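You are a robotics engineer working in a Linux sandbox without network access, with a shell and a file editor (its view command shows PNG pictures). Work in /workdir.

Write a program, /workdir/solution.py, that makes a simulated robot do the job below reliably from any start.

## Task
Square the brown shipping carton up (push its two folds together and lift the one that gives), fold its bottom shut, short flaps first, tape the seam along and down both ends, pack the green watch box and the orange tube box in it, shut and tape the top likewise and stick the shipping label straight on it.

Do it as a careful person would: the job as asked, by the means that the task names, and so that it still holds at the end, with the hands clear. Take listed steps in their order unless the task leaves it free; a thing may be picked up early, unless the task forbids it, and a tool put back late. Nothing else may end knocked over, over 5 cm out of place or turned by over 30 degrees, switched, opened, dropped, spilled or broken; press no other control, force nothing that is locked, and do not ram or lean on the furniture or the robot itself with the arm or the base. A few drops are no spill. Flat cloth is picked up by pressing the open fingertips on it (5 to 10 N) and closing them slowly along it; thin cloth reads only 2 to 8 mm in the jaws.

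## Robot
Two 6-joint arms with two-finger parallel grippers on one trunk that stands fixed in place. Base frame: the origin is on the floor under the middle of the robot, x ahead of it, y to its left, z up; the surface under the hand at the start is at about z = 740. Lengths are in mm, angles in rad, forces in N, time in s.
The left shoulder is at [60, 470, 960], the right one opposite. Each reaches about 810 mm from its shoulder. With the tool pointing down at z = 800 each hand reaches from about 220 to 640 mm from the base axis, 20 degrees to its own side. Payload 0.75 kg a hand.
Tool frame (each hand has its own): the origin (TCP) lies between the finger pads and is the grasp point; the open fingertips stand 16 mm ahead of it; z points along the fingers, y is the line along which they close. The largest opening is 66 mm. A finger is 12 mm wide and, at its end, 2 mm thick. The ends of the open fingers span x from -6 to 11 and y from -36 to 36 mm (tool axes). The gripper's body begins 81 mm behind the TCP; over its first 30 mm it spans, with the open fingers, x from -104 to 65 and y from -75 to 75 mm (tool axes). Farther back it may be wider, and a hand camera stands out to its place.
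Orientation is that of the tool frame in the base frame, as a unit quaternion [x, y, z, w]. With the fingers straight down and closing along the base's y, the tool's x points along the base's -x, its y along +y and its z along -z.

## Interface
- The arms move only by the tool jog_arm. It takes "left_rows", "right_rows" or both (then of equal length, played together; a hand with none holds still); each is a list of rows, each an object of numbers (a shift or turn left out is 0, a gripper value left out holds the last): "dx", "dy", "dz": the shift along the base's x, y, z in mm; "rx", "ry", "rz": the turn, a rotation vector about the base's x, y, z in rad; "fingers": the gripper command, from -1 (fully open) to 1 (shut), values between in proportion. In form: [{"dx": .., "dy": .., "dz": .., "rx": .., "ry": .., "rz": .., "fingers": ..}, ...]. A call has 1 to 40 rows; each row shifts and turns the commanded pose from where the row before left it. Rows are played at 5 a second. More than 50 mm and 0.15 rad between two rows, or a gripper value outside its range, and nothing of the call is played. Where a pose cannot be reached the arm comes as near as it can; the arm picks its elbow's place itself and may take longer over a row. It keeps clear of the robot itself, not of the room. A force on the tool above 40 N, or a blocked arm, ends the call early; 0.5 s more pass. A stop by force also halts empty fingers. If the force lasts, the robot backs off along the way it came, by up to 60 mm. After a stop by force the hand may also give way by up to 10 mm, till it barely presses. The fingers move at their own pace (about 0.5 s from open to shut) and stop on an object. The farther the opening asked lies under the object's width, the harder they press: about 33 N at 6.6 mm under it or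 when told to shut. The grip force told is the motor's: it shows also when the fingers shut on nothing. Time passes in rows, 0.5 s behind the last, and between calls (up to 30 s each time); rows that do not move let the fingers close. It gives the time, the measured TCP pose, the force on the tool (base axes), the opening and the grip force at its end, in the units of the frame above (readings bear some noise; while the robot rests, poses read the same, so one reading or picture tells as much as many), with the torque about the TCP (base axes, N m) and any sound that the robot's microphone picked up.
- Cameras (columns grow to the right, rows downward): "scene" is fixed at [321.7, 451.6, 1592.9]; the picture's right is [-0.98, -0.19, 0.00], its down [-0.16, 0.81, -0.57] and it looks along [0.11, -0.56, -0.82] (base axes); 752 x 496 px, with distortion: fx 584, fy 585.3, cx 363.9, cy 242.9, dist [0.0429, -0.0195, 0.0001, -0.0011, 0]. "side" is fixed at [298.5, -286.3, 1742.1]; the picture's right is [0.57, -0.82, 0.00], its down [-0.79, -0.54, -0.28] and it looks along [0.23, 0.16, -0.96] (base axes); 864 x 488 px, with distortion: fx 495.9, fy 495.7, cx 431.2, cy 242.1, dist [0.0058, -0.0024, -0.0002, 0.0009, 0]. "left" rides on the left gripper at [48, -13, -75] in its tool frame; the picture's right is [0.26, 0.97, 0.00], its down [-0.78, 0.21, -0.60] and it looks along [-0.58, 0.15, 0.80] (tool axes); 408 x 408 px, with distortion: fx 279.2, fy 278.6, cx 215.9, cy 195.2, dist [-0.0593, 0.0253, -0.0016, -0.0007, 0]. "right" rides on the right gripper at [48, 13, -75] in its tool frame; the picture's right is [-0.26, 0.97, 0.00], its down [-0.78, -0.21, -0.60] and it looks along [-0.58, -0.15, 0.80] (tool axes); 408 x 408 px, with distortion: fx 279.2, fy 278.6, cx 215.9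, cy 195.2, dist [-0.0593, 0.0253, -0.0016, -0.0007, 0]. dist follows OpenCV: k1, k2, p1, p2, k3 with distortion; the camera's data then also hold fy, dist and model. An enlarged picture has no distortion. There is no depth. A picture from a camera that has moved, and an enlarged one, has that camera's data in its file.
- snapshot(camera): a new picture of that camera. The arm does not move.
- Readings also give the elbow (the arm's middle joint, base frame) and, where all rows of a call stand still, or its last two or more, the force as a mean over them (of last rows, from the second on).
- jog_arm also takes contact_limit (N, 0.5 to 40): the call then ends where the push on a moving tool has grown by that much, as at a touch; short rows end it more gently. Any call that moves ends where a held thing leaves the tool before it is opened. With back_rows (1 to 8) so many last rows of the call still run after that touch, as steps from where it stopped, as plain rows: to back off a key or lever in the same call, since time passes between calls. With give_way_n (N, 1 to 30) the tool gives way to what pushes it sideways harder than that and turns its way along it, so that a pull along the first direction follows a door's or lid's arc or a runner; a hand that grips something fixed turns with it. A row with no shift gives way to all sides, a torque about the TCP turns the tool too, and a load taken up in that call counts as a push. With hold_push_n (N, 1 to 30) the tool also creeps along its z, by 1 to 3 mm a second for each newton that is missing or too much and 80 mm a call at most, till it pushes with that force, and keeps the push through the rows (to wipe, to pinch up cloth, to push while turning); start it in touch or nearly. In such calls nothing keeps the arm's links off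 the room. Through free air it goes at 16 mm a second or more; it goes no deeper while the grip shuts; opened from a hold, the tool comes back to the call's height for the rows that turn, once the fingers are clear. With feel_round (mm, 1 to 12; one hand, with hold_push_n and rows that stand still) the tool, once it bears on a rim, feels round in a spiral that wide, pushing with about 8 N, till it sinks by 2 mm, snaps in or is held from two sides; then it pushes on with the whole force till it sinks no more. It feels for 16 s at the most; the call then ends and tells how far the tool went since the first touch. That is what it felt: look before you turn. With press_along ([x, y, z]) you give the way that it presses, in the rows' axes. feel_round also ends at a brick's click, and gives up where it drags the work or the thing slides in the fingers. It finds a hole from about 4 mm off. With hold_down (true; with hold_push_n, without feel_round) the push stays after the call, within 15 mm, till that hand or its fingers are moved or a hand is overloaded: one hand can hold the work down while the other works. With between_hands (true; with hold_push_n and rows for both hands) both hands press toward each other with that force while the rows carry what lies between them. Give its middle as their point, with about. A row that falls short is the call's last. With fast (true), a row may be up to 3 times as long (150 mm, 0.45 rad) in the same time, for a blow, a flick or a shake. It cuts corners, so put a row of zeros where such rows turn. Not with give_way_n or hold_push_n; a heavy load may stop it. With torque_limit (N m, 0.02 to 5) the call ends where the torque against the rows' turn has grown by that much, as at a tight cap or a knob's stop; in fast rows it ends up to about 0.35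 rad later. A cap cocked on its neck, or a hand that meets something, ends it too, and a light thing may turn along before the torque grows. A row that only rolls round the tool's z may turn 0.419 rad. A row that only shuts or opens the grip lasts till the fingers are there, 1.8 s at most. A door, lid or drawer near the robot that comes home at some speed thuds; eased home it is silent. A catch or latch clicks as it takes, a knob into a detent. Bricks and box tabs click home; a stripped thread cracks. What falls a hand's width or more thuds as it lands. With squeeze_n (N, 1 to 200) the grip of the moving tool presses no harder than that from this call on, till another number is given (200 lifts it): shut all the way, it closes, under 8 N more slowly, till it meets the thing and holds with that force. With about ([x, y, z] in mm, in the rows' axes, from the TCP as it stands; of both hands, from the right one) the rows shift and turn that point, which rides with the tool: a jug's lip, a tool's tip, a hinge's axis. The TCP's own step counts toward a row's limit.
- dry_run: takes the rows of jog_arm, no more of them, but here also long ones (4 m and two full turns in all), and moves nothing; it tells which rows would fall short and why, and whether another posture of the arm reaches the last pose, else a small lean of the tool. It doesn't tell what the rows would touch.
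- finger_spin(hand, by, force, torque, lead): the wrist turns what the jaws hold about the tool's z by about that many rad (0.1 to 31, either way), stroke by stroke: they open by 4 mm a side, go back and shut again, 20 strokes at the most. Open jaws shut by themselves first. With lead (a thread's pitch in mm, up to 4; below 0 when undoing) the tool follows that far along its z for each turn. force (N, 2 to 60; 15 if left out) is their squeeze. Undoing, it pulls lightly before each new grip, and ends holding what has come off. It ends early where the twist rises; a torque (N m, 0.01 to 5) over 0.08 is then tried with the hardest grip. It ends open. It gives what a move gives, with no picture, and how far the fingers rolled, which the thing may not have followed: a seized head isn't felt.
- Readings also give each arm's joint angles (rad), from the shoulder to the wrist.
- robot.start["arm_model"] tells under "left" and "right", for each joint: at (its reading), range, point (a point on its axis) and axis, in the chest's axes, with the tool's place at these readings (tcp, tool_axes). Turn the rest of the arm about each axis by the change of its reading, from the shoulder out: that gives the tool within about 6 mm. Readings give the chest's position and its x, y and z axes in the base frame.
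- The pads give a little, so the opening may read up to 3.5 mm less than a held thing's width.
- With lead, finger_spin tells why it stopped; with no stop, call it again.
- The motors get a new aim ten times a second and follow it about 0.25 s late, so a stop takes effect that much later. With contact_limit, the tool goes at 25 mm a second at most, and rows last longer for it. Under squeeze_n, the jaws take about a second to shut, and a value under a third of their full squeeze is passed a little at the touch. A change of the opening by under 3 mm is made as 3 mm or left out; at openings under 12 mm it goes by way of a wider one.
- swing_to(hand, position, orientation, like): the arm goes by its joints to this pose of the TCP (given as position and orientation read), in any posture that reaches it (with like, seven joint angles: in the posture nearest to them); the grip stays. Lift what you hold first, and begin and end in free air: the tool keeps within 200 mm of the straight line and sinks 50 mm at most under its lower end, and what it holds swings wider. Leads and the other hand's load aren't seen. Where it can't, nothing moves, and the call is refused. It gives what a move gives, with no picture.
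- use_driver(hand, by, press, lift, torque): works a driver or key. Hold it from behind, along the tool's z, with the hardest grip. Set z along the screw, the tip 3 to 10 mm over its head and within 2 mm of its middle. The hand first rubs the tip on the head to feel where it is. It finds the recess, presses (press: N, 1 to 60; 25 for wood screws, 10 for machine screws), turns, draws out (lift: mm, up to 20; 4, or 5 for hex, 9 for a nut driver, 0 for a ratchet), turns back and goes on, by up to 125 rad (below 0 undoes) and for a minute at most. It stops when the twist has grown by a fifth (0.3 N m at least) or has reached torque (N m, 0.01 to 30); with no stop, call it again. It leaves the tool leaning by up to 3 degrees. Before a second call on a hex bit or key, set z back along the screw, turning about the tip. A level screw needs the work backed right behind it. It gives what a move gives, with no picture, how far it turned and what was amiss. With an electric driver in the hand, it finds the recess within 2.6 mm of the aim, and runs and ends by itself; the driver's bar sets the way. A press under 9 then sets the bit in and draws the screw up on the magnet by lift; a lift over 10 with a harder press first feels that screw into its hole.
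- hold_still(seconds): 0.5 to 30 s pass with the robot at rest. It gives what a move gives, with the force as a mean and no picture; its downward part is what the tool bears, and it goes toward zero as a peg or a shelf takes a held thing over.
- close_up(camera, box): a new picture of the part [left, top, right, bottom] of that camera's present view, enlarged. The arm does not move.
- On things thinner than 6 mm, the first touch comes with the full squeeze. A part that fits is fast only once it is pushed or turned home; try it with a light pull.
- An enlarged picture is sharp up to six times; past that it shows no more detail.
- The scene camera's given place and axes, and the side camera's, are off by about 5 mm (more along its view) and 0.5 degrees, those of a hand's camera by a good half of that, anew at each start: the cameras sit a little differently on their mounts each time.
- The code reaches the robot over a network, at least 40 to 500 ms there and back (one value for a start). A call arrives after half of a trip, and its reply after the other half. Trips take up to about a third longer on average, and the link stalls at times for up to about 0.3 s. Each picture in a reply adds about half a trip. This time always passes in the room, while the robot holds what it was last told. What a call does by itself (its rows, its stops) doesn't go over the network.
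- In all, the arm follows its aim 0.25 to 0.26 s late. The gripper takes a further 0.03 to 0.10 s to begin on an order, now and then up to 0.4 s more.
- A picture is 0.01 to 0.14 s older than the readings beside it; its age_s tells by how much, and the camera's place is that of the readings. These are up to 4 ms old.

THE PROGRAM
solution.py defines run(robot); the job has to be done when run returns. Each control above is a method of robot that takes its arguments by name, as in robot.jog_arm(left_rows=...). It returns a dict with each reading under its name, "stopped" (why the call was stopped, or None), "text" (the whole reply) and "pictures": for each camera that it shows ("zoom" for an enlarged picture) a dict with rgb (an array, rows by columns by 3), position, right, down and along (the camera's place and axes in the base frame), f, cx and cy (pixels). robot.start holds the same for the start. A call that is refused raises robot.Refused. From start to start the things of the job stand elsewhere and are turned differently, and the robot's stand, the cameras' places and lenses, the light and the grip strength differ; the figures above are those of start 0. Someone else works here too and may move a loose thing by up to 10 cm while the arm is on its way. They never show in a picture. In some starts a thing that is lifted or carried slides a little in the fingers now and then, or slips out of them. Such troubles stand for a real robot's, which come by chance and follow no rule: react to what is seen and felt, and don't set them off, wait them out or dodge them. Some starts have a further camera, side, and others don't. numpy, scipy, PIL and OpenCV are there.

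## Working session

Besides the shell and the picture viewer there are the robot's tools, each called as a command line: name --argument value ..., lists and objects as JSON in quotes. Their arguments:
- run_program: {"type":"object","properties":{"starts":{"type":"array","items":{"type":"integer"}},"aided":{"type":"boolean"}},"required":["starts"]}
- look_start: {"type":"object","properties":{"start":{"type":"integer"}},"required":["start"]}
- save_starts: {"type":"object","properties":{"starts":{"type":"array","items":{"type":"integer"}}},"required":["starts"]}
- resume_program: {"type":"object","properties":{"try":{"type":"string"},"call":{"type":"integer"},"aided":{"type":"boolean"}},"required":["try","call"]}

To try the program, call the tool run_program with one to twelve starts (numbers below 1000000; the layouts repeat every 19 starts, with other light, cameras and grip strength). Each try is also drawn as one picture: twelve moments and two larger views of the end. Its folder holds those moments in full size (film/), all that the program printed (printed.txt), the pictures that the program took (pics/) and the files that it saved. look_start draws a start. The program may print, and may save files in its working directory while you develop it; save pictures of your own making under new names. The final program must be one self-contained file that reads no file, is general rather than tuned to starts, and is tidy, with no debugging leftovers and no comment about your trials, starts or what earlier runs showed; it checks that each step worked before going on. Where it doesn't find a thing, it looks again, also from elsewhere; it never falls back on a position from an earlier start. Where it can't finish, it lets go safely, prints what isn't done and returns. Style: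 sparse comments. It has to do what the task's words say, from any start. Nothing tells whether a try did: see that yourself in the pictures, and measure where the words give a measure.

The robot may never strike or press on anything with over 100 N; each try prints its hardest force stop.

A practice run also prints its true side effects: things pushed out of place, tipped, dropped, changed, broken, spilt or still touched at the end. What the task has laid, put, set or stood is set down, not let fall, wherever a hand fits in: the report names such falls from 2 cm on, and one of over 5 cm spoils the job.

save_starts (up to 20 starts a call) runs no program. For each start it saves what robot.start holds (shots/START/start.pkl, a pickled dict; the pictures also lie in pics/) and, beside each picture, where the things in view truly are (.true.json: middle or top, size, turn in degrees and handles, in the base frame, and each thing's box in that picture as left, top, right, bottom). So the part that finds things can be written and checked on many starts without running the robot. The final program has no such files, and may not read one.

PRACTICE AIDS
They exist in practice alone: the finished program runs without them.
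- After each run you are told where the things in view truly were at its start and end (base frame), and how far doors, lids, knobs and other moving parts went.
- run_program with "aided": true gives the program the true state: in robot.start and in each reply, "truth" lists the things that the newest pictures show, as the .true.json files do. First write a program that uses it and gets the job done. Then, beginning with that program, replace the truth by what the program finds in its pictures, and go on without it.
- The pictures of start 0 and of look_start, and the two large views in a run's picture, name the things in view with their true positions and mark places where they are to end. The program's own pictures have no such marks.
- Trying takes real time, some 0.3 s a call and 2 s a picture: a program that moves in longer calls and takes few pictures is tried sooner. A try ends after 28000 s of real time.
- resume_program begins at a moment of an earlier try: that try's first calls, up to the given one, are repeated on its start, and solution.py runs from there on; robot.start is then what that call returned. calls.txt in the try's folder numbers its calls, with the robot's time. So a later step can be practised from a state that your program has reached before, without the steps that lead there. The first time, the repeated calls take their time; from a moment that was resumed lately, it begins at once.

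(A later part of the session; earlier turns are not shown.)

```bash
cd /workdir && grep -B8 -A14 "force on" runs/097_start114/log.txt | cut -c1-220; echo ------; grep -B8 -A25 "thud" runs/097_start117/log.txt | cut -c1-220
```

```text
      roller [-123    2  -66] off in gun [  2 -15  18] turn [ 0.9 -4.9 -3.5] T [-0.   1.1 -0. ] gauge -13.8
near leg   t=1005 L [ 8 51  3] [ 4 -3 13] R [-118   20  -52] [-7  1 -2] op 0.0 21.8 [400 -97 848] yaw 2 tilt 0 skew 0 [90 90 90 90] [90 90 90 90]
      roller [-123    2  -66] off in gun [  2 -15  18] turn [ 0.9 -4.9 -3.5] T [-0.   1.1 -0. ] gauge -13.8
  NOTE heard: snap
taped      t=1007 L [ 8 51  3] [ 3 -2 14] R [-149   20   46] [ 0  0 -7] op 0.0 21.8 [400 -97 848] yaw 2 tilt 0 skew 0 [90 90 90 90] [90 90 90 90]
      roller [-152    4   33] off in gun [  2 -13  16] turn [ 0.8 -4.4 -3.2] T [ 0.1  0.2 -0. ] gauge -13.8
  TAPE (True,)
gun down   t=1017 L [ 8 51  3] [ 3 -4 12] op 0.0 21.8 [400 -97 848] yaw 2 tilt 0 skew 0 [90 90 90 90] [90 90 90 90]
  NOTE stopped in row 1 (right hand): the force on the tool passed its limit at 40 N (the readings are from after the stop); the commanded pose is now the measured one
  fit  views 3 clear 0.31 shown 3.0 err [ 0 -1  0] -1 skew -0 [0 0 0 0]
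  fit  views 3 clear 0.31 shown 3.0 err [ 0 -1  0] -1 skew -0 [0 0 0 0]
  fit  views 3 clear 0.31 shown 3.0 err [-1  0  0] -0 skew -0 [0 0 0 0]
seen       t=1039 R [ 35 -29 105] [-3 -2 -2] op 0.0 65.5 [400 -97 848] yaw 2 tilt 0 skew 0 [90 90 90 90] [90 90 90 90]
== 12 stick the label on t=1039 calls 765 cpu 66
  match label   [605 140]   -1 views 3 clear 0.60 shown 3.0 like 0.91 err [ 2 -2] -1
  choose left peel room 10.0 (15, 0, 1) [ 0.88  0.69  1.79 -1.95  0.98  0.91]
  match label   [605 139]    0 views 3 clear 0.67 shown 2.1 like 0.87 err [ 2 -2] -0
at label   t=1056 L [170 232 -33] [-4  4  2] R [  36 -303  116] [2 1 0] op 23.7 65.5 [400 -97 848] yaw 2 tilt 0 skew 0 [90 90 90 90] [90 90 90 90]
pinched    t=1057 L [170 231 -33] [-8  5  6] R [  36 -303  116] [1 0 1] op 2.6 65.5 [400 -97 848] yaw 2 tilt 0 skew 0 [90 90 90 90] [90 90 90 90]
peeled     t=1062 L [203 228  85] [-1 -1 -2] R [  36 -303  117] [1 0 1] op 0.4 65.5 [400 -97 848] yaw 2 tilt 0 skew 0 [90 90 90 90] [90 90 90 90]
  fit  views 3 clear 0.33 shown 3.0 err [ 0 -1  0] -1 skew -0 [0 0 0 0]
seen       t=1064 L [204 228  86] [ 0  0 -2] R [-14 -67 157] [-1 -1 -2] op 0.4 65.5 [400 -97 848] yaw 2 tilt 0 skew 0 [90 90 90 90] [90 90 90 90]
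  MOVED label [-191. -204.] yaw -89 tilt 60 z 943.0 t=1064
------
  fit? views 3 clear 0.46 shown 1.8 err [ 0 -1  0] 1 skew 1 [0 0 0 0]
  fit  views 3 clear 0.50 shown 2.8 err [ 1 -1  0] 1 skew 1 [0 0 0 0]
seen       t=890 R [  34 -221  158] [2 0 1] op 65.9 65.9 [ 403 -167  848] yaw -0 tilt 0 skew -1 [  0 -32   0 -36] [90 90 90 90]
  match orange  [487  84] -120 views 2 clear 0.60 shown 0.9 like 0.79 err [2 1] 1
gripped    t=919 L [ 81 256 -67] [-2  3  0] op 37.4 65.9 [ 403 -167  848] yaw -0 tilt 0 skew -1 [  0 -32   0 -36] [90 90 90 90]
       green [  1. -18. -83.] 88.96842654321125 0 orang [ 78. 252. -78.] -120.03157345678875 0 op 37.4 9.5
lifted     t=921 L [ 82 255   4] [ 5 -5 -2] op 37.4 65.9 [ 403 -167  848] yaw -0 tilt 0 skew -1 [  0 -32   0 -36] [90 90 90 90]
       green [  1. -18. -83.] 88.96842654321125 0 orang [ 78. 252.  -7.] -120.03157345678875 0 op 37.4 8.9
  NOTE heard: thud / stopped in row 6 (left hand): the held thing left the tool; the commanded pose is now the measured one
Trying again to pack the orange box: the left hand was held up (stopped in row 6 (left hand): the held thing left the tool; the commanded pose is now the measured one).
TROUBLE the left hand was held up (stopped in row 6 (left hand): the held thing left the tool; the commanded pose is now the measured one)
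trouble    t=924 op 19.4 65.9 [ 403 -167  848] yaw -0 tilt 0 skew -1 [  0 -32   0 -36] [90 90 90 90]
  fit  views 3 clear 0.49 shown 2.7 err [ 1 -1  0] 1 skew 1 [0 0 0 0]
seen       t=935 R [ -84 -203  206] [1 1 1] op 0.0 65.9 [ 403 -167  848] yaw -0 tilt 0 skew -1 [  0 -32   0 -36] [90 90 90 90]
  fit  views 3 clear 0.50 shown 2.7 err [ 1 -1  0] 1 skew 1 [0 0 0 0]
seen       t=935 R [ -84 -203  206] [1 1 1] op 0.0 65.9 [ 403 -167  848] yaw -0 tilt 0 skew -1 [  0 -32   0 -36] [90 90 90 90]
  match orange  [ 411 -195]  267 views 3 clear 0.24 shown 2.3 like -0.09 err [ -86 -351] 27
  match orange  [ 412 -194]  269 views 3 clear 0.37 shown 2.4 like -0.06 err [ -86 -350] 29
  match orange  [ 389 -202]   87 views 3 clear 0.24 shown 2.3 like -0.13 err [-109 -358] 27
  match orange  [ 414 -195]  260 views 3 clear 0.17 shown 2.2 like -0.08 err [ -84 -351] 20
  inside orange None
  match orange  [478 119] -120 views 3 clear 0.20 shown 2.9 like 0.34 err [-20 -37] -0
  match orange  [499 156]  240 views 3 clear 0.58 shown 2.9 like 0.66 err [1 0] 0
  planned ('orange', np.float64(6.7), ('left', array([-5.49,  0.  , 18.62]), array([-0.41, -0.  , -0.91]), array([ 403.84, -168.47,    0.01])))
  match orange  [497 155] -121 views 3 clear 0.59 shown 1.9 like 0.87 err [ 0 -1] -0
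gripped    t=991 op 37.1 65.9 [ 403 -167  848] yaw -0 tilt 0 skew -1 [  0 -32   0 -36] [90 90 90 90]
       green [  1. -18. -83.] 88.96842654321125 0 orang [ 91. 325. -80.] -121.03157345678875 90 op 37.1 9.7
lifted     t=994 op 37.1 65.9 [ 403 -167  848] yaw -0 tilt 0 skew -1 [  0 -32   0 -36] [90 90 90 90]
       green [  1. -18. -83.] 88.96842654321125 0 orang [ 91. 325.  -8.] -121.03157345678875 90 op 37.1 8.7
  choose right slide room 20.0 (0, -1) [ 0.13  0.14  1.97  0.69  1.13 -0.32]
  fit? views 3 clear 0.47 shown 1.9 err [ 1 -1  0] 1 skew 1 [0 0 0 0]
  fit  views 3 clear 0.47 shown 2.9 err [ 1 -1  0] 1 skew 1 [ 0  0  0 -1]
seen       t=1016 R [ -89 -225  182] [4 0 0] op 37.1 65.9 [401 -84 848] yaw -1 tilt 0 skew -1 [  0 -32   0 -35] [90 90 90 90]
  fit? views 2 clear 0.50 shown 1.5 err [1 0 0] 1 skew 1 [ 0  0  0 -1]
```

View /workdir/runs/097_start111/film.png

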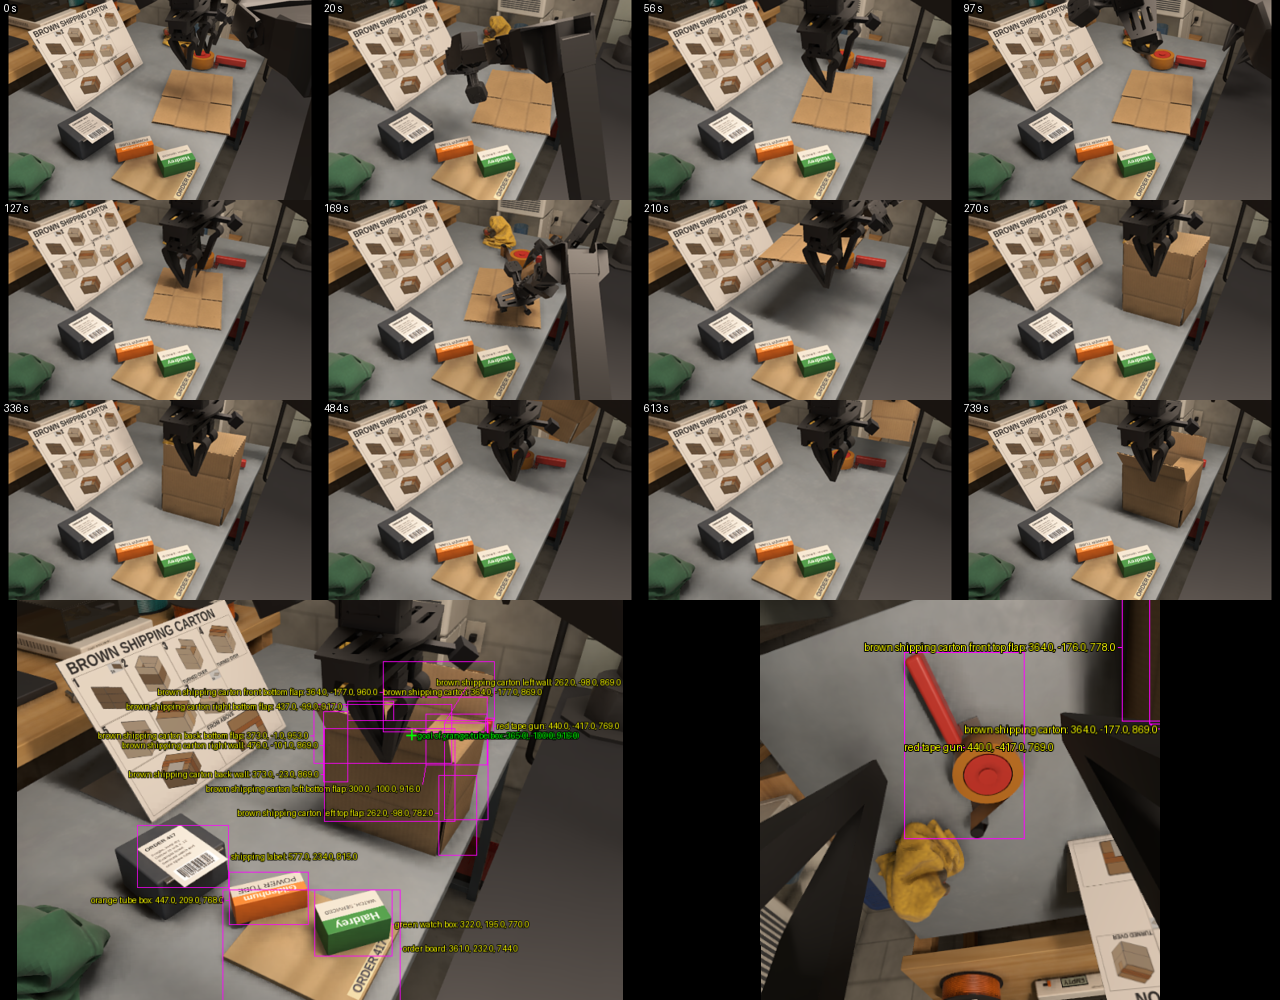

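```bash
cd /workdir && grep -A12 "^astride" runs/097_start111/log.txt | grep -v "^  fit\|^fold" | cut -c1-200 | head -40; echo; for f in runs/09[157]*/log.txt runs/08[2-9]*/log.txt; do n=$(grep -A7 "^astride" $f | grep -c "held thing left"); [ $n -gt 0 ] && echo $f $n; done; echo; grep -h "^nip 1.0\|^nipped" runs/09[57]*/log.txt | grep -o "R \[[^]]*\] \[[^]]*\] op [0-9.]* [0-9.]*\|^nipped\|^nip 1.0" | paste - - - - | awk '{print}' | head -60
```

```text
astride    t=322 R [ 83 -10 -38] [1 1 4] op 0.0 65.9 [374 -97 922] yaw 3 tilt 0 skew 3 [123  -1   0 -42] [0 1 0 0]
  NOTE stopped in row 4 (right hand): the held thing left the tool; the commanded pose is now the measured one
nip 0.3    t=325 R [ 84 -10 -41] [2 2 2] op 0.0 46.4 [378 -98 922] yaw 4 tilt 0 skew 3 [132  -1   0 -42] [0 1 0 0]
  NOTE stopped in row 4 (right hand): the held thing left the tool; the commanded pose is now the measured one
nip 0.7    t=327 R [ 93 -11 -36] [-4 -4 -1] op 0.0 28.8 [ 373 -100  923] yaw 4 tilt 1 skew 3 [143  -1   0 -42] [0 1 0 0]
  NOTE stopped in row 5 (right hand): the held thing left the tool; the commanded pose is now the measured one
nip 1.0    t=330 R [102 -11 -36] [-1 -1  0] op 0.0 11.8 [ 372 -101  923] yaw 5 tilt 1 skew 4 [166  -1   0 -42] [0 1 0 0]
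nipped     t=334 R [82 -9 53] [-6 -4 -1] op 0.0 65.9 [ 375 -100  922] yaw 4 tilt 0 skew 3 [126  -1   0 -42] [0 1 0 0]
seen       t=336 R [ 81 -42 205] [ 2  1 -1] op 0.0 65.9 [ 375 -100  922] yaw 4 tilt 0 skew 3 [126  -1   0 -42] [0 1 0 0]
== 3 fold the near short flap of the bottom t=336 calls 161 cpu 19
  choose right fold room 18.0 (-30, 1, -12) [ 0.76  0.27  1.54  0.75  1.55 -0.46]
--
astride    t=392 R [-82  13 -36] [1 0 4] op 0.0 65.9 [375 -99 922] yaw 4 tilt 0 skew 3 [ 93  -1 124 -42] [0 1 0 1]
nip 0.3    t=394 R [-85  13 -39] [4 4 1] op 0.0 46.7 [371 -99 922] yaw 4 tilt 0 skew 3 [ 93  -1 132 -42] [0 1 0 1]
nip 0.7    t=396 R [-93  14 -39] [2 2 0] op 0.0 30.7 [ 373 -100  922] yaw 4 tilt 0 skew 3 [ 93  -1 145 -42] [0 1 0 1]
  NOTE stopped in row 4 (right hand): the held thing left the tool; the commanded pose is now the measured one
nip 1.0    t=398 R [-102   15  -39] [ 2  2 -2] op 0.0 11.5 [ 375 -101  922] yaw 4 tilt 0 skew 3 [ 93  -1 168 -42] [0 1 0 1]
nipped     t=402 R [-75  13 -43] [ 0  0 -3] op 0.0 65.9 [ 366 -102 1006] yaw 5 tilt 1 skew 3 [ 93  -1 123 -42] [0 1 0 1]

runs/091_start101/log.txt 6
runs/091_start102/log.txt 1
runs/091_start103/log.txt 2
runs/091_start104/log.txt 6
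runs/091_start109/log.txt 3
runs/091_start95/log.txt 4
runs/091_start96/log.txt 2
runs/091_start97/log.txt 3
runs/091_start98/log.txt 3
runs/095_start102/log.txt 2
runs/095_start103/log.txt 2
runs/095_start104/log.txt 6
runs/095_start105/log.txt 2
runs/095_start106/log.txt 5
runs/095_start95/log.txt 3
runs/095_start96/log.txt 4
runs/095_start98/log.txt 3
runs/097_start111/log.txt 4
runs/097_start113/log.txt 1
runs/097_start117/log.txt 2
runs/097_start119/log.txt 4
runs/082_start76/log.txt 3
runs/082_start77/log.txt 3
runs/082_start78/log.txt 3
runs/082_start79/log.txt 4
runs/082_start80/log.txt 3
runs/082_start81/log.txt 2
runs/082_start82/log.txt 4
runs/082_start83/log.txt 4
runs/082_start84/log.txt 2
runs/082_start85/log.txt 2
runs/086_start86/log.txt 1
runs/086_start87/log.txt 1
runs/086_start88/log.txt 2
runs/086_start89/log.txt 3
runs/086_start90/log.txt 3
runs/086_start91/log.txt 5
runs/086_start92/log.txt 2
runs/086_start93/log.txt 6
runs/086_start94/log.txt 3
runs/086_start99/log.txt 3

nip 1.0	R [100  -8 -40] [-3 -3  0] op 0.0 14.4	nipped	R [78 -7 50] [-5 -5 -2] op 0.0 65.9
nip 1.0	R [-102   14  -40] [3 4 0] op 0.0 12.1	nipped	R [-76  15  44] [ 0  1 -2] op 0.0 65.9
nip 1.0	R [102   2 -40] [-4 -2  0] op 46.0 12.9	nipped	R [88  2 47] [ 0  0 -3] op 46.0 65.9
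nip 1.0	R [-102    1  -39] [1 1 4] op 46.0 12.1	nipped	R [-87  -1  45] [ 0  0 -3] op 46.0 65.5
nip 1.0	R [106  15 -38] [-5 -2  1] op 0.0 12.5	nipped	R [84 19 47] [ 0  1 -1] op 0.0 65.5
nip 1.0	R [-99  12 -40] [3 2 1] op 0.0 13.0	nipped	R [-75  11  45] [ 0  0 -2] op 0.0 65.5
nip 1.0	R [104   3 -40] [-1 -2  2] op 46.0 14.0	nipped	R [87  3 51] [ 1  1 -2] op 46.0 66.0
nip 1.0	R [-99   2 -38] [4 3 0] op 46.0 13.5	nipped	R [-83   3  52] [ 1  1 -3] op 46.0 66.0
nip 1.0	R [101 -12 -42] [1 0 0] op 0.0 11.8	nipped	R [ 81 -10  54] [-4 -5 -3] op 0.0 65.8
nip 1.0	R [-102   11  -37] [0 0 0] op 0.0 11.8	nipped	R [-75  11  45] [ 1  1 -2] op 0.0 65.9
nip 1.0	R [102  -1 -40] [-2 -1  2] op 46.2 12.0	nipped	R [87  1 50] [ 1  1 -2] op 46.2 65.9
nip 1.0	R [-103   -1  -38] [2 0 1] op 46.2 11.2	nipped	R [-88  -3  44] [ 0  0 -3] op 46.2 65.9
nip 1.0	R [101   1 -40] [-4 -2  1] op 0.0 13.6	nipped	R [78  3 45] [ 0  0 -2] op 0.0 65.8
nip 1.0	R [-102   15  -41] [1 2 0] op 0.0 12.2	nipped	R [-77  13  43] [ 0  0 -2] op 0.0 66.1
nip 1.0	R [102   4 -41] [-6 -4 -1] op 46.1 12.5	nipped	R [86  3 50] [-1  0 -3] op 46.1 66.1
nip 1.0	R [-102    0  -37] [2 3 0] op 46.1 13.3	nipped	R [-86   1  50] [ 1  0 -2] op 46.1 65.8
nip 1.0	R [102 -12 -40] [0 1 0] op 0.0 12.2	nipped	R [81 -8 55] [-5 -5 -2] op 0.0 66.0
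nip 1.0	R [-102   10  -38] [0 1 1] op 0.0 11.6	nipped	R [-78  10  43] [ 0  0 -2] op 0.0 66.0
nip 1.0	R [103   2 -39] [-1 -2 -1] op 46.2 11.6	nipped	R [88  3 48] [ 1  0 -3] op 46.2 66.0
nip 1.0	R [-101    0  -38] [2 3 0] op 46.2 14.9	nipped	R [-85   2  51] [ 1 -1 -3] op 46.2 66.0
nip 1.0	R [104  11 -42] [-2  0  0] op 0.0 12.2	nipped	R [ 77  15 -46] [-5 -4 -3] op 0.0 65.9
nip 1.0	R [-100   12  -40] [2 2 0] op 0.0 13.8	nipped	R [-76  13  46] [ 0  0 -2] op 0.0 65.9
nip 1.0	R [103  12 -40] [-4 -4  0] op 46.1 12.2	nipped	R [85 14 48] [ 1  1 -1] op 46.1 65.6
nip 1.0	R [-103    2  -40] [1 1 0] op 46.1 11.2	nipped	R [-87  -2  44] [ 0  0 -4] op 46.1 65.9
nip 1.0	R [101 -13 -39] [2 2 0] op 0.0 13.3	nipped	R [ 80 -11  55] [-4 -5 -2] op 0.0 66.0
nip 1.0	R [-101   12  -37] [3 4 1] op 0.0 13.4	nipped	R [-77  13  52] [ 0  1 -2] op 0.0 66.0
nip 1.0	R [102   1 -41] [-4 -3  1] op 45.9 12.9	nipped	R [88  1 46] [ 1  1 -2] op 45.9 66.0
nip 1.0	R [-102    1  -40] [ 0  0 -1] op 45.9 11.9	nipped	R [-88  -1  46] [ 1  0 -3] op 45.9 66.0
nip 1.0	R [103  13 -38] [-4 -2 -1] op 0.0 11.3	nipped	R [81 16 53] [-7 -5 -2] op 0.0 66.0
nip 1.0	R [-103   11  -35] [3 4 2] op 0.0 13.7	nipped	R [-78  10  50] [ 1  0 -2] op 0.0 66.0
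nip 1.0	R [102  -1 -41] [-3 -1 -1] op 46.1 11.3	nipped	R [86  1 49] [ 0  0 -2] op 46.1 66.0
nip 1.0	R [-104   12  -38] [0 1 1] op 46.1 11.3	nipped	R [-84  12  44] [ 0  0 -2] op 46.1 66.0
nip 1.0	R [102 -11 -36] [-1 -1  0] op 0.0 11.8	nipped	R [82 -9 53] [-6 -4 -1] op 0.0 65.9
nip 1.0	R [-102   15  -39] [ 2  2 -2] op 0.0 11.5	nipped	R [-75  13 -43] [ 0  0 -3] op 0.0 65.9
nip 1.0	R [102 -11 -41] [2 0 3] op 0.0 11.6	nipped	R [ 80 -10  54] [-5 -5 -2] op 0.0 65.9
nip 1.0	R [-102  -12  -37] [2 3 0] op 0.0 14.0	nipped	R [-78 -13  51] [ 0  0 -3] op 0.0 65.9
nip 1.0	R [103   1 -38] [-5 -5  1] op 46.2 12.2	nipped	R [87  0 46] [ 0  2 -2] op 46.2 65.9
nip 1.0	R [-102    1  -40] [2 2 0] op 46.2 13.2	nipped	R [-85   1  49] [ 0  0 -4] op 46.2 65.6
nip 1.0	R [101  11 -41] [-8 -4  0] op 0.0 12.6	nipped	R [79 14 50] [-6 -5 -2] op 0.0 65.9
nip 1.0	R [-104   14  -38] [3 3 0] op 0.0 12.6	nipped	R [-79  15  48] [ 0  0 -2] op 0.0 65.5
nip 1.0	R [101  12 -38] [-6 -5  1] op 46.2 12.6	nipped	R [85 10 46] [ 1  1 -2] op 46.2 65.9
nip 1.0	R [-103   15  -37] [3 3 1] op 46.2 12.9	nipped	R [-88  14  49] [ 0  0 -3] op 46.2 65.9
nip 1.0	R [102   1 -41] [-6 -3  1] op 0.0 12.6	nipped	R [79  4 41] [-4 -2 -2] op 0.0 65.9
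nip 1.0	R [-102   12  -39] [2 2 0] op 0.0 13.0	nipped	R [-77  11  48] [ 0  0 -2] op 0.0 65.9
nip 1.0	R [102   5 -44] [-5 -3  0] op 46.1 13.0	nipped	R [86  3 40] [ 0  1 -3] op 46.1 65.9
nip 1.0	R [-103    0  -42] [ 2  1 -1] op 46.1 11.5	nipped	R [-87   0  44] [ 1  0 -2] op 46.1 65.9
nip 1.0	R [104  14 -40] [2 1 1] op 0.0 11.0	nipped	R [84 18 49] [ 0  1 -3] op 0.0 66.1
nip 1.0	R [-102   13  -37] [-1 -1 -1] op 0.0 11.6	nipped	R [-77  13  44] [ 1  1 -2] op 0.0 66.1
nip 1.0	R [104   3 -38] [3 2 1] op 46.1 7.8	nipped	R [86  3 49] [ 0  1 -2] op 46.1 66.1
nip 1.0	R [-103   -2  -40] [ 0 -1 -2] op 46.1 10.7	nipped	R [-86  -3  45] [ 0  0 -2] op 46.1 66.1
```

```bash
cd /workdir && ls && wc -l src/* && cat src/65_shut.py
```

```text
__pycache__
clean_096.py
dev
pics
runs
shots
solution.py
src
src_074
src_081
src_086
src_095
src_096
start0
v
   123 src/00_geometry.py
   324 src/10_motion.py
   136 src/20_body.py
    75 src/25_things.py
   274 src/28_sight.py
   152 src/30_flat.py
   110 src/50_hands.py
   198 src/55_survey.py
   339 src/60_square.py
   156 src/65_shut.py
   280 src/70_tape.py
   258 src/75_pack.py
   104 src/80_label.py
    66 src/85_job.py
    13 src/90_run.py
  2608 total


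ACROSS, ASIDE = (-8, -22), (8, 50)  # where the left fingertip holds the shut flaps, before and after the first tape is on


class Shutting(Squaring):
    on_seam = False

    def crease(self, bend, sides):
        """Bends flaps in or out; sides: arm -> side. The back of a finger bears on the flap's edge, so the push is nearly upright."""
        rig, box = self.rig, self.carton
        sense, slope, beyond, ways = np.sign(bend), 15, 24, {}
        angles = np.r_[np.linspace(0, sense * min(abs(bend), 90 - slope), 7), np.linspace(90, bend, 4) if bend > 90 else []]
        for arm, side in sides.items():
            _, along, out, _ = box.hinge(side)

            def fold(lean, flip, aside):
                way, R0 = [], rot(rad(lean) * pointing(sense * out, slope - 90)) @ chisel(sense * out, WEDGE + slope, flip)
                R1 = rot(rad(0.7 * lean) * out) @ chisel(out, 90, flip)
                ahead = R0 @ vec(0, flip * math.sin(rad(WEDGE)), math.cos(rad(WEDGE))) * beyond
                for a in sense * np.maximum(sense * angles, sense * box.upper[side]):
                    past = max(0, a - 90 + slope)
                    edge = box.on_flap(side, a, FLAP, aside, CARD * (sense > 0))[0]
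                    way.append(with_point(vec(0, -2 * flip, 16), edge + rot(-rad(past) * along) @ ahead, rot(past / 50 * unrot(R1 @ R0.T)) @ R0))
                return [(way[0][0] + 20 * Z, R0)] + way

            sign = -1 if side == NEAR else 1
            options = [(sign * l, f, sign * y) for l in (0, 15, 30, -15) for y in (0, -12, 12, -24) for f in (1, -1)]
            others = np.delete(box.panels(), [side, 4 + side], 0)
            _, ways[arm], q = self.choose(arm, fold, options, self.around(arm, ('carton',), [others]), -4, opening=0)
            arm.tip = TIP
            self.travel(arm, q, SHUT)
        self.carton_still_there()
        rig.settle(*sides)
        rig.move({arm: way[1:2] for arm, way in ways.items()}, step=7)
        for i, a in enumerate(angles):
            rig.move({arm: [way[1 + i]] for arm, way in ways.items()},
                     loads=dict.fromkeys(sides, -np.interp(abs(a), (22, 50), (22, 4)) * Z), step=5, rest=2 * (i == 0))
            self.note('fold %d' % a)
        rig.move({arm: way[-2:-5:-1] for arm, way in ways.items()}, loads=dict.fromkeys(sides, 0 * Z), step=12)
        for arm, side in sides.items():
            self.leave(arm, 30 * Z, 70 * Z)
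            box.upper[side] = 0.55 * (bend - 11 * sense)
        box.skew *= 0.4
        self.note('creased')

    def nip(self, side):
        """Squeezes a folded short flap against its wall."""
        rig, right, box = self.rig, self.right, self.carton
        hinge, along, out, _ = box.hinge(side)
        right.tip = TIP

        def straddle(lean, flip, aside):
            R = rot(rad(lean) * out) @ frame(-Z, flip * out)
            return [with_point(TIP, hinge + aside * along + x * out + z * Z, R) for x, z in ((-20, 55), (-22, -34), (-3, -34))]

        sign = 1 if side == FAR else -1
        options = [(sign * l, f, sign * y) for l in (18, 26, 10, 0) for y in (0, -12, 12) for f in (1, -1)]
        others = np.delete(box.panels(), [side, 4 + side], 0)
        _, way, q = self.choose(right, straddle, options, self.around(right, ('carton',), [others]), -4, opening=[65, 65, 14])
        self.travel(right, q, OPEN)
        self.carton_still_there()
        rig.settle(right)
        rig.move({right: way[1:2]}, loads={right: -3 * Z}, step=10)
        self.note('astride')
        if right.point[2] > box.p[2] - 20:
            raise Trouble('a finger landed on the wall')
        for t in (0.33, 0.66, 1):
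            rig.move({right: [(way[1][0] + t * (way[2][0] - way[1][0]), None)]}, {right: 1 - (65 - 53 * t) / 33}, step=4, squeeze_n=14, rest=2)
            self.note('nip %.1f' % t)
        rig.move({right: way[1:2]}, {right: OPEN}, {right: 0 * Z}, step=8, squeeze_n=200)
        rig.move({right: way[:1]}, step=15)
        box.upper[side] = 92
        self.note('nipped')

    def fold_long_flaps(self):
        """The hands push the long flaps against each other, so that the carton stays put."""
        rig, left, right, box = self.rig, self.left, self.right, self.carton
        sides, r = {left: LEFT, right: RIGHT}, 54
        start = box.upper[[LEFT, RIGHT]]
        even = max(45, start.max())
        bends = np.linspace(0, even - start.min(), 9)
        angles = np.vstack([np.minimum(start + bends[:, None], even), np.linspace((even, even), (90, 90), 5)[1:]]).T
        ways, loads = {}, {}
        for (arm, side), turning in zip(sides.items(), angles):
            sign = 1 if arm is left else -1

            def push(heading, flip):
                way = [with_point(TIP, box.on_flap(side, a, r, 8 if arm is left else 22, CARD + off)[0],
                                  chisel(box.heading(-sign * (90 - heading)), np.clip(a + 48, 8, 35 if arm is left else 42), flip))
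                       for a, off in [(turning[0], 22)] + [(a, 1) for a in turning]]
                return way + [self.pressing(x, y, up, 35, heading, flip) for x, y in (ACROSS, ASIDE) for up in (0, 20) if arm is left]

            option, ways[arm], q = self.choose(arm, push, [(h, f) for h in ((12, 25, 0) if arm is left else (0, -12, 12)) for f in (1, -1)],
                                               self.around(arm, ('carton', 'arm')), opening=0)
            loads[arm] = [-box.on_flap(side, a, 0)[1] * min(260, 20 + 7 * (a - turning[0])) / r for a in turning]
            arm.tip = TIP
            self.travel(arm, q, SHUT)
            if arm is left:
                self.holding = option
        self.carton_still_there()
        rig.settle(left, right)
        for i in range(len(angles[0])):
            rig.move({arm: [way[1 + i]] for arm, way in ways.items()}, loads={arm: f[i] for arm, f in loads.items()}, step=8)
            self.note('fold %d %d' % tuple(angles[:, i]))
        rig.move({left: [(None, None)], right: [(None, None)]}, loads={left: -6 * Z, right: -10 * Z}, rest=2)
        box.upper[:] = 90
        self.note('folded')
        if max(left.point[2], right.point[2]) > box.p[2] + 22:
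            raise Trouble('the long flaps did not go down')

    def pressing(self, x, y, up, pitch, heading, flip):
        return with_point(TIP, self.carton.at(x, y, CARD + 2 + up), chisel(self.carton.heading(heading - 90), pitch, flip))

    def hold_seam(self):
        """The back of the left finger slides across the seam and holds both flaps."""
        way = [self.pressing(ACROSS[0], y, up, pitch, *self.holding) for y, up, pitch in ((15, 9, 28), (ACROSS[1], 9, 28), (ACROSS[1], 0, 35))]
        self.rig.move({self.left: way}, loads={self.left: [-3 * Z, -3 * Z, -14 * Z]}, step=6, rest=2)
        self.on_seam = True
        self.note('palm')
        if self.left.opening > 0.8:
            raise Trouble('a finger caught in the seam')
        self.leave(self.right, 20 * Z, 60 * Z - 60 * self.carton.R[:, 1])
        self.see_carton(self.right)
        if self.carton.upper.min() < 72:
            raise Trouble('the flaps are not shut')

    def release_seam(self):
        """The finger rolls onto its tip first, since lifted flat it may cling to the card."""
        left, self.on_seam = self.left, False
        x, y, _ = (left.point - self.carton.p) @ self.carton.R
        pitch = next((a for a in range(58, 35, -3) if left.solve(*self.pressing(x, y, 25, a, *self.holding))[1] > 0.02), 35)
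        self.rig.move({left: [self.pressing(x, y, up, pitch, *self.holding) for up in (0, 25)]}, loads={left: [-8 * Z, 0 * Z]}, step=8, turn=0.07)
        self.leave(left, 50 * Z + 40 * Y)

    def fold_short_flap(self, side):
        """Bent far enough, the flap stays lying flat."""
        right = self.right
        if self.carton.upper[side] < 48:
            self.bring_carton(self.place, 20)
            self.crease(125, {right: side})
            self.see_carton(right)
        if 40 < self.carton.upper[side] < 82:
            self.nip(side)
            self.see_carton(right)
        if self.carton.upper[side] < 76:
            raise Trouble('a short flap does not lie flat')

    def splay(self):
        """Both long flaps at once, so that the carton does not tip."""
        if self.carton.upper[[LEFT, RIGHT]].max() > -22:
            self.crease(-80, {self.left: LEFT, self.right: RIGHT})
            self.park(self.left)
            self.see_carton(self.right)
        if self.carton.upper[[LEFT, RIGHT]].max() > -18:
            raise Trouble('the long flaps do not stay apart')
```

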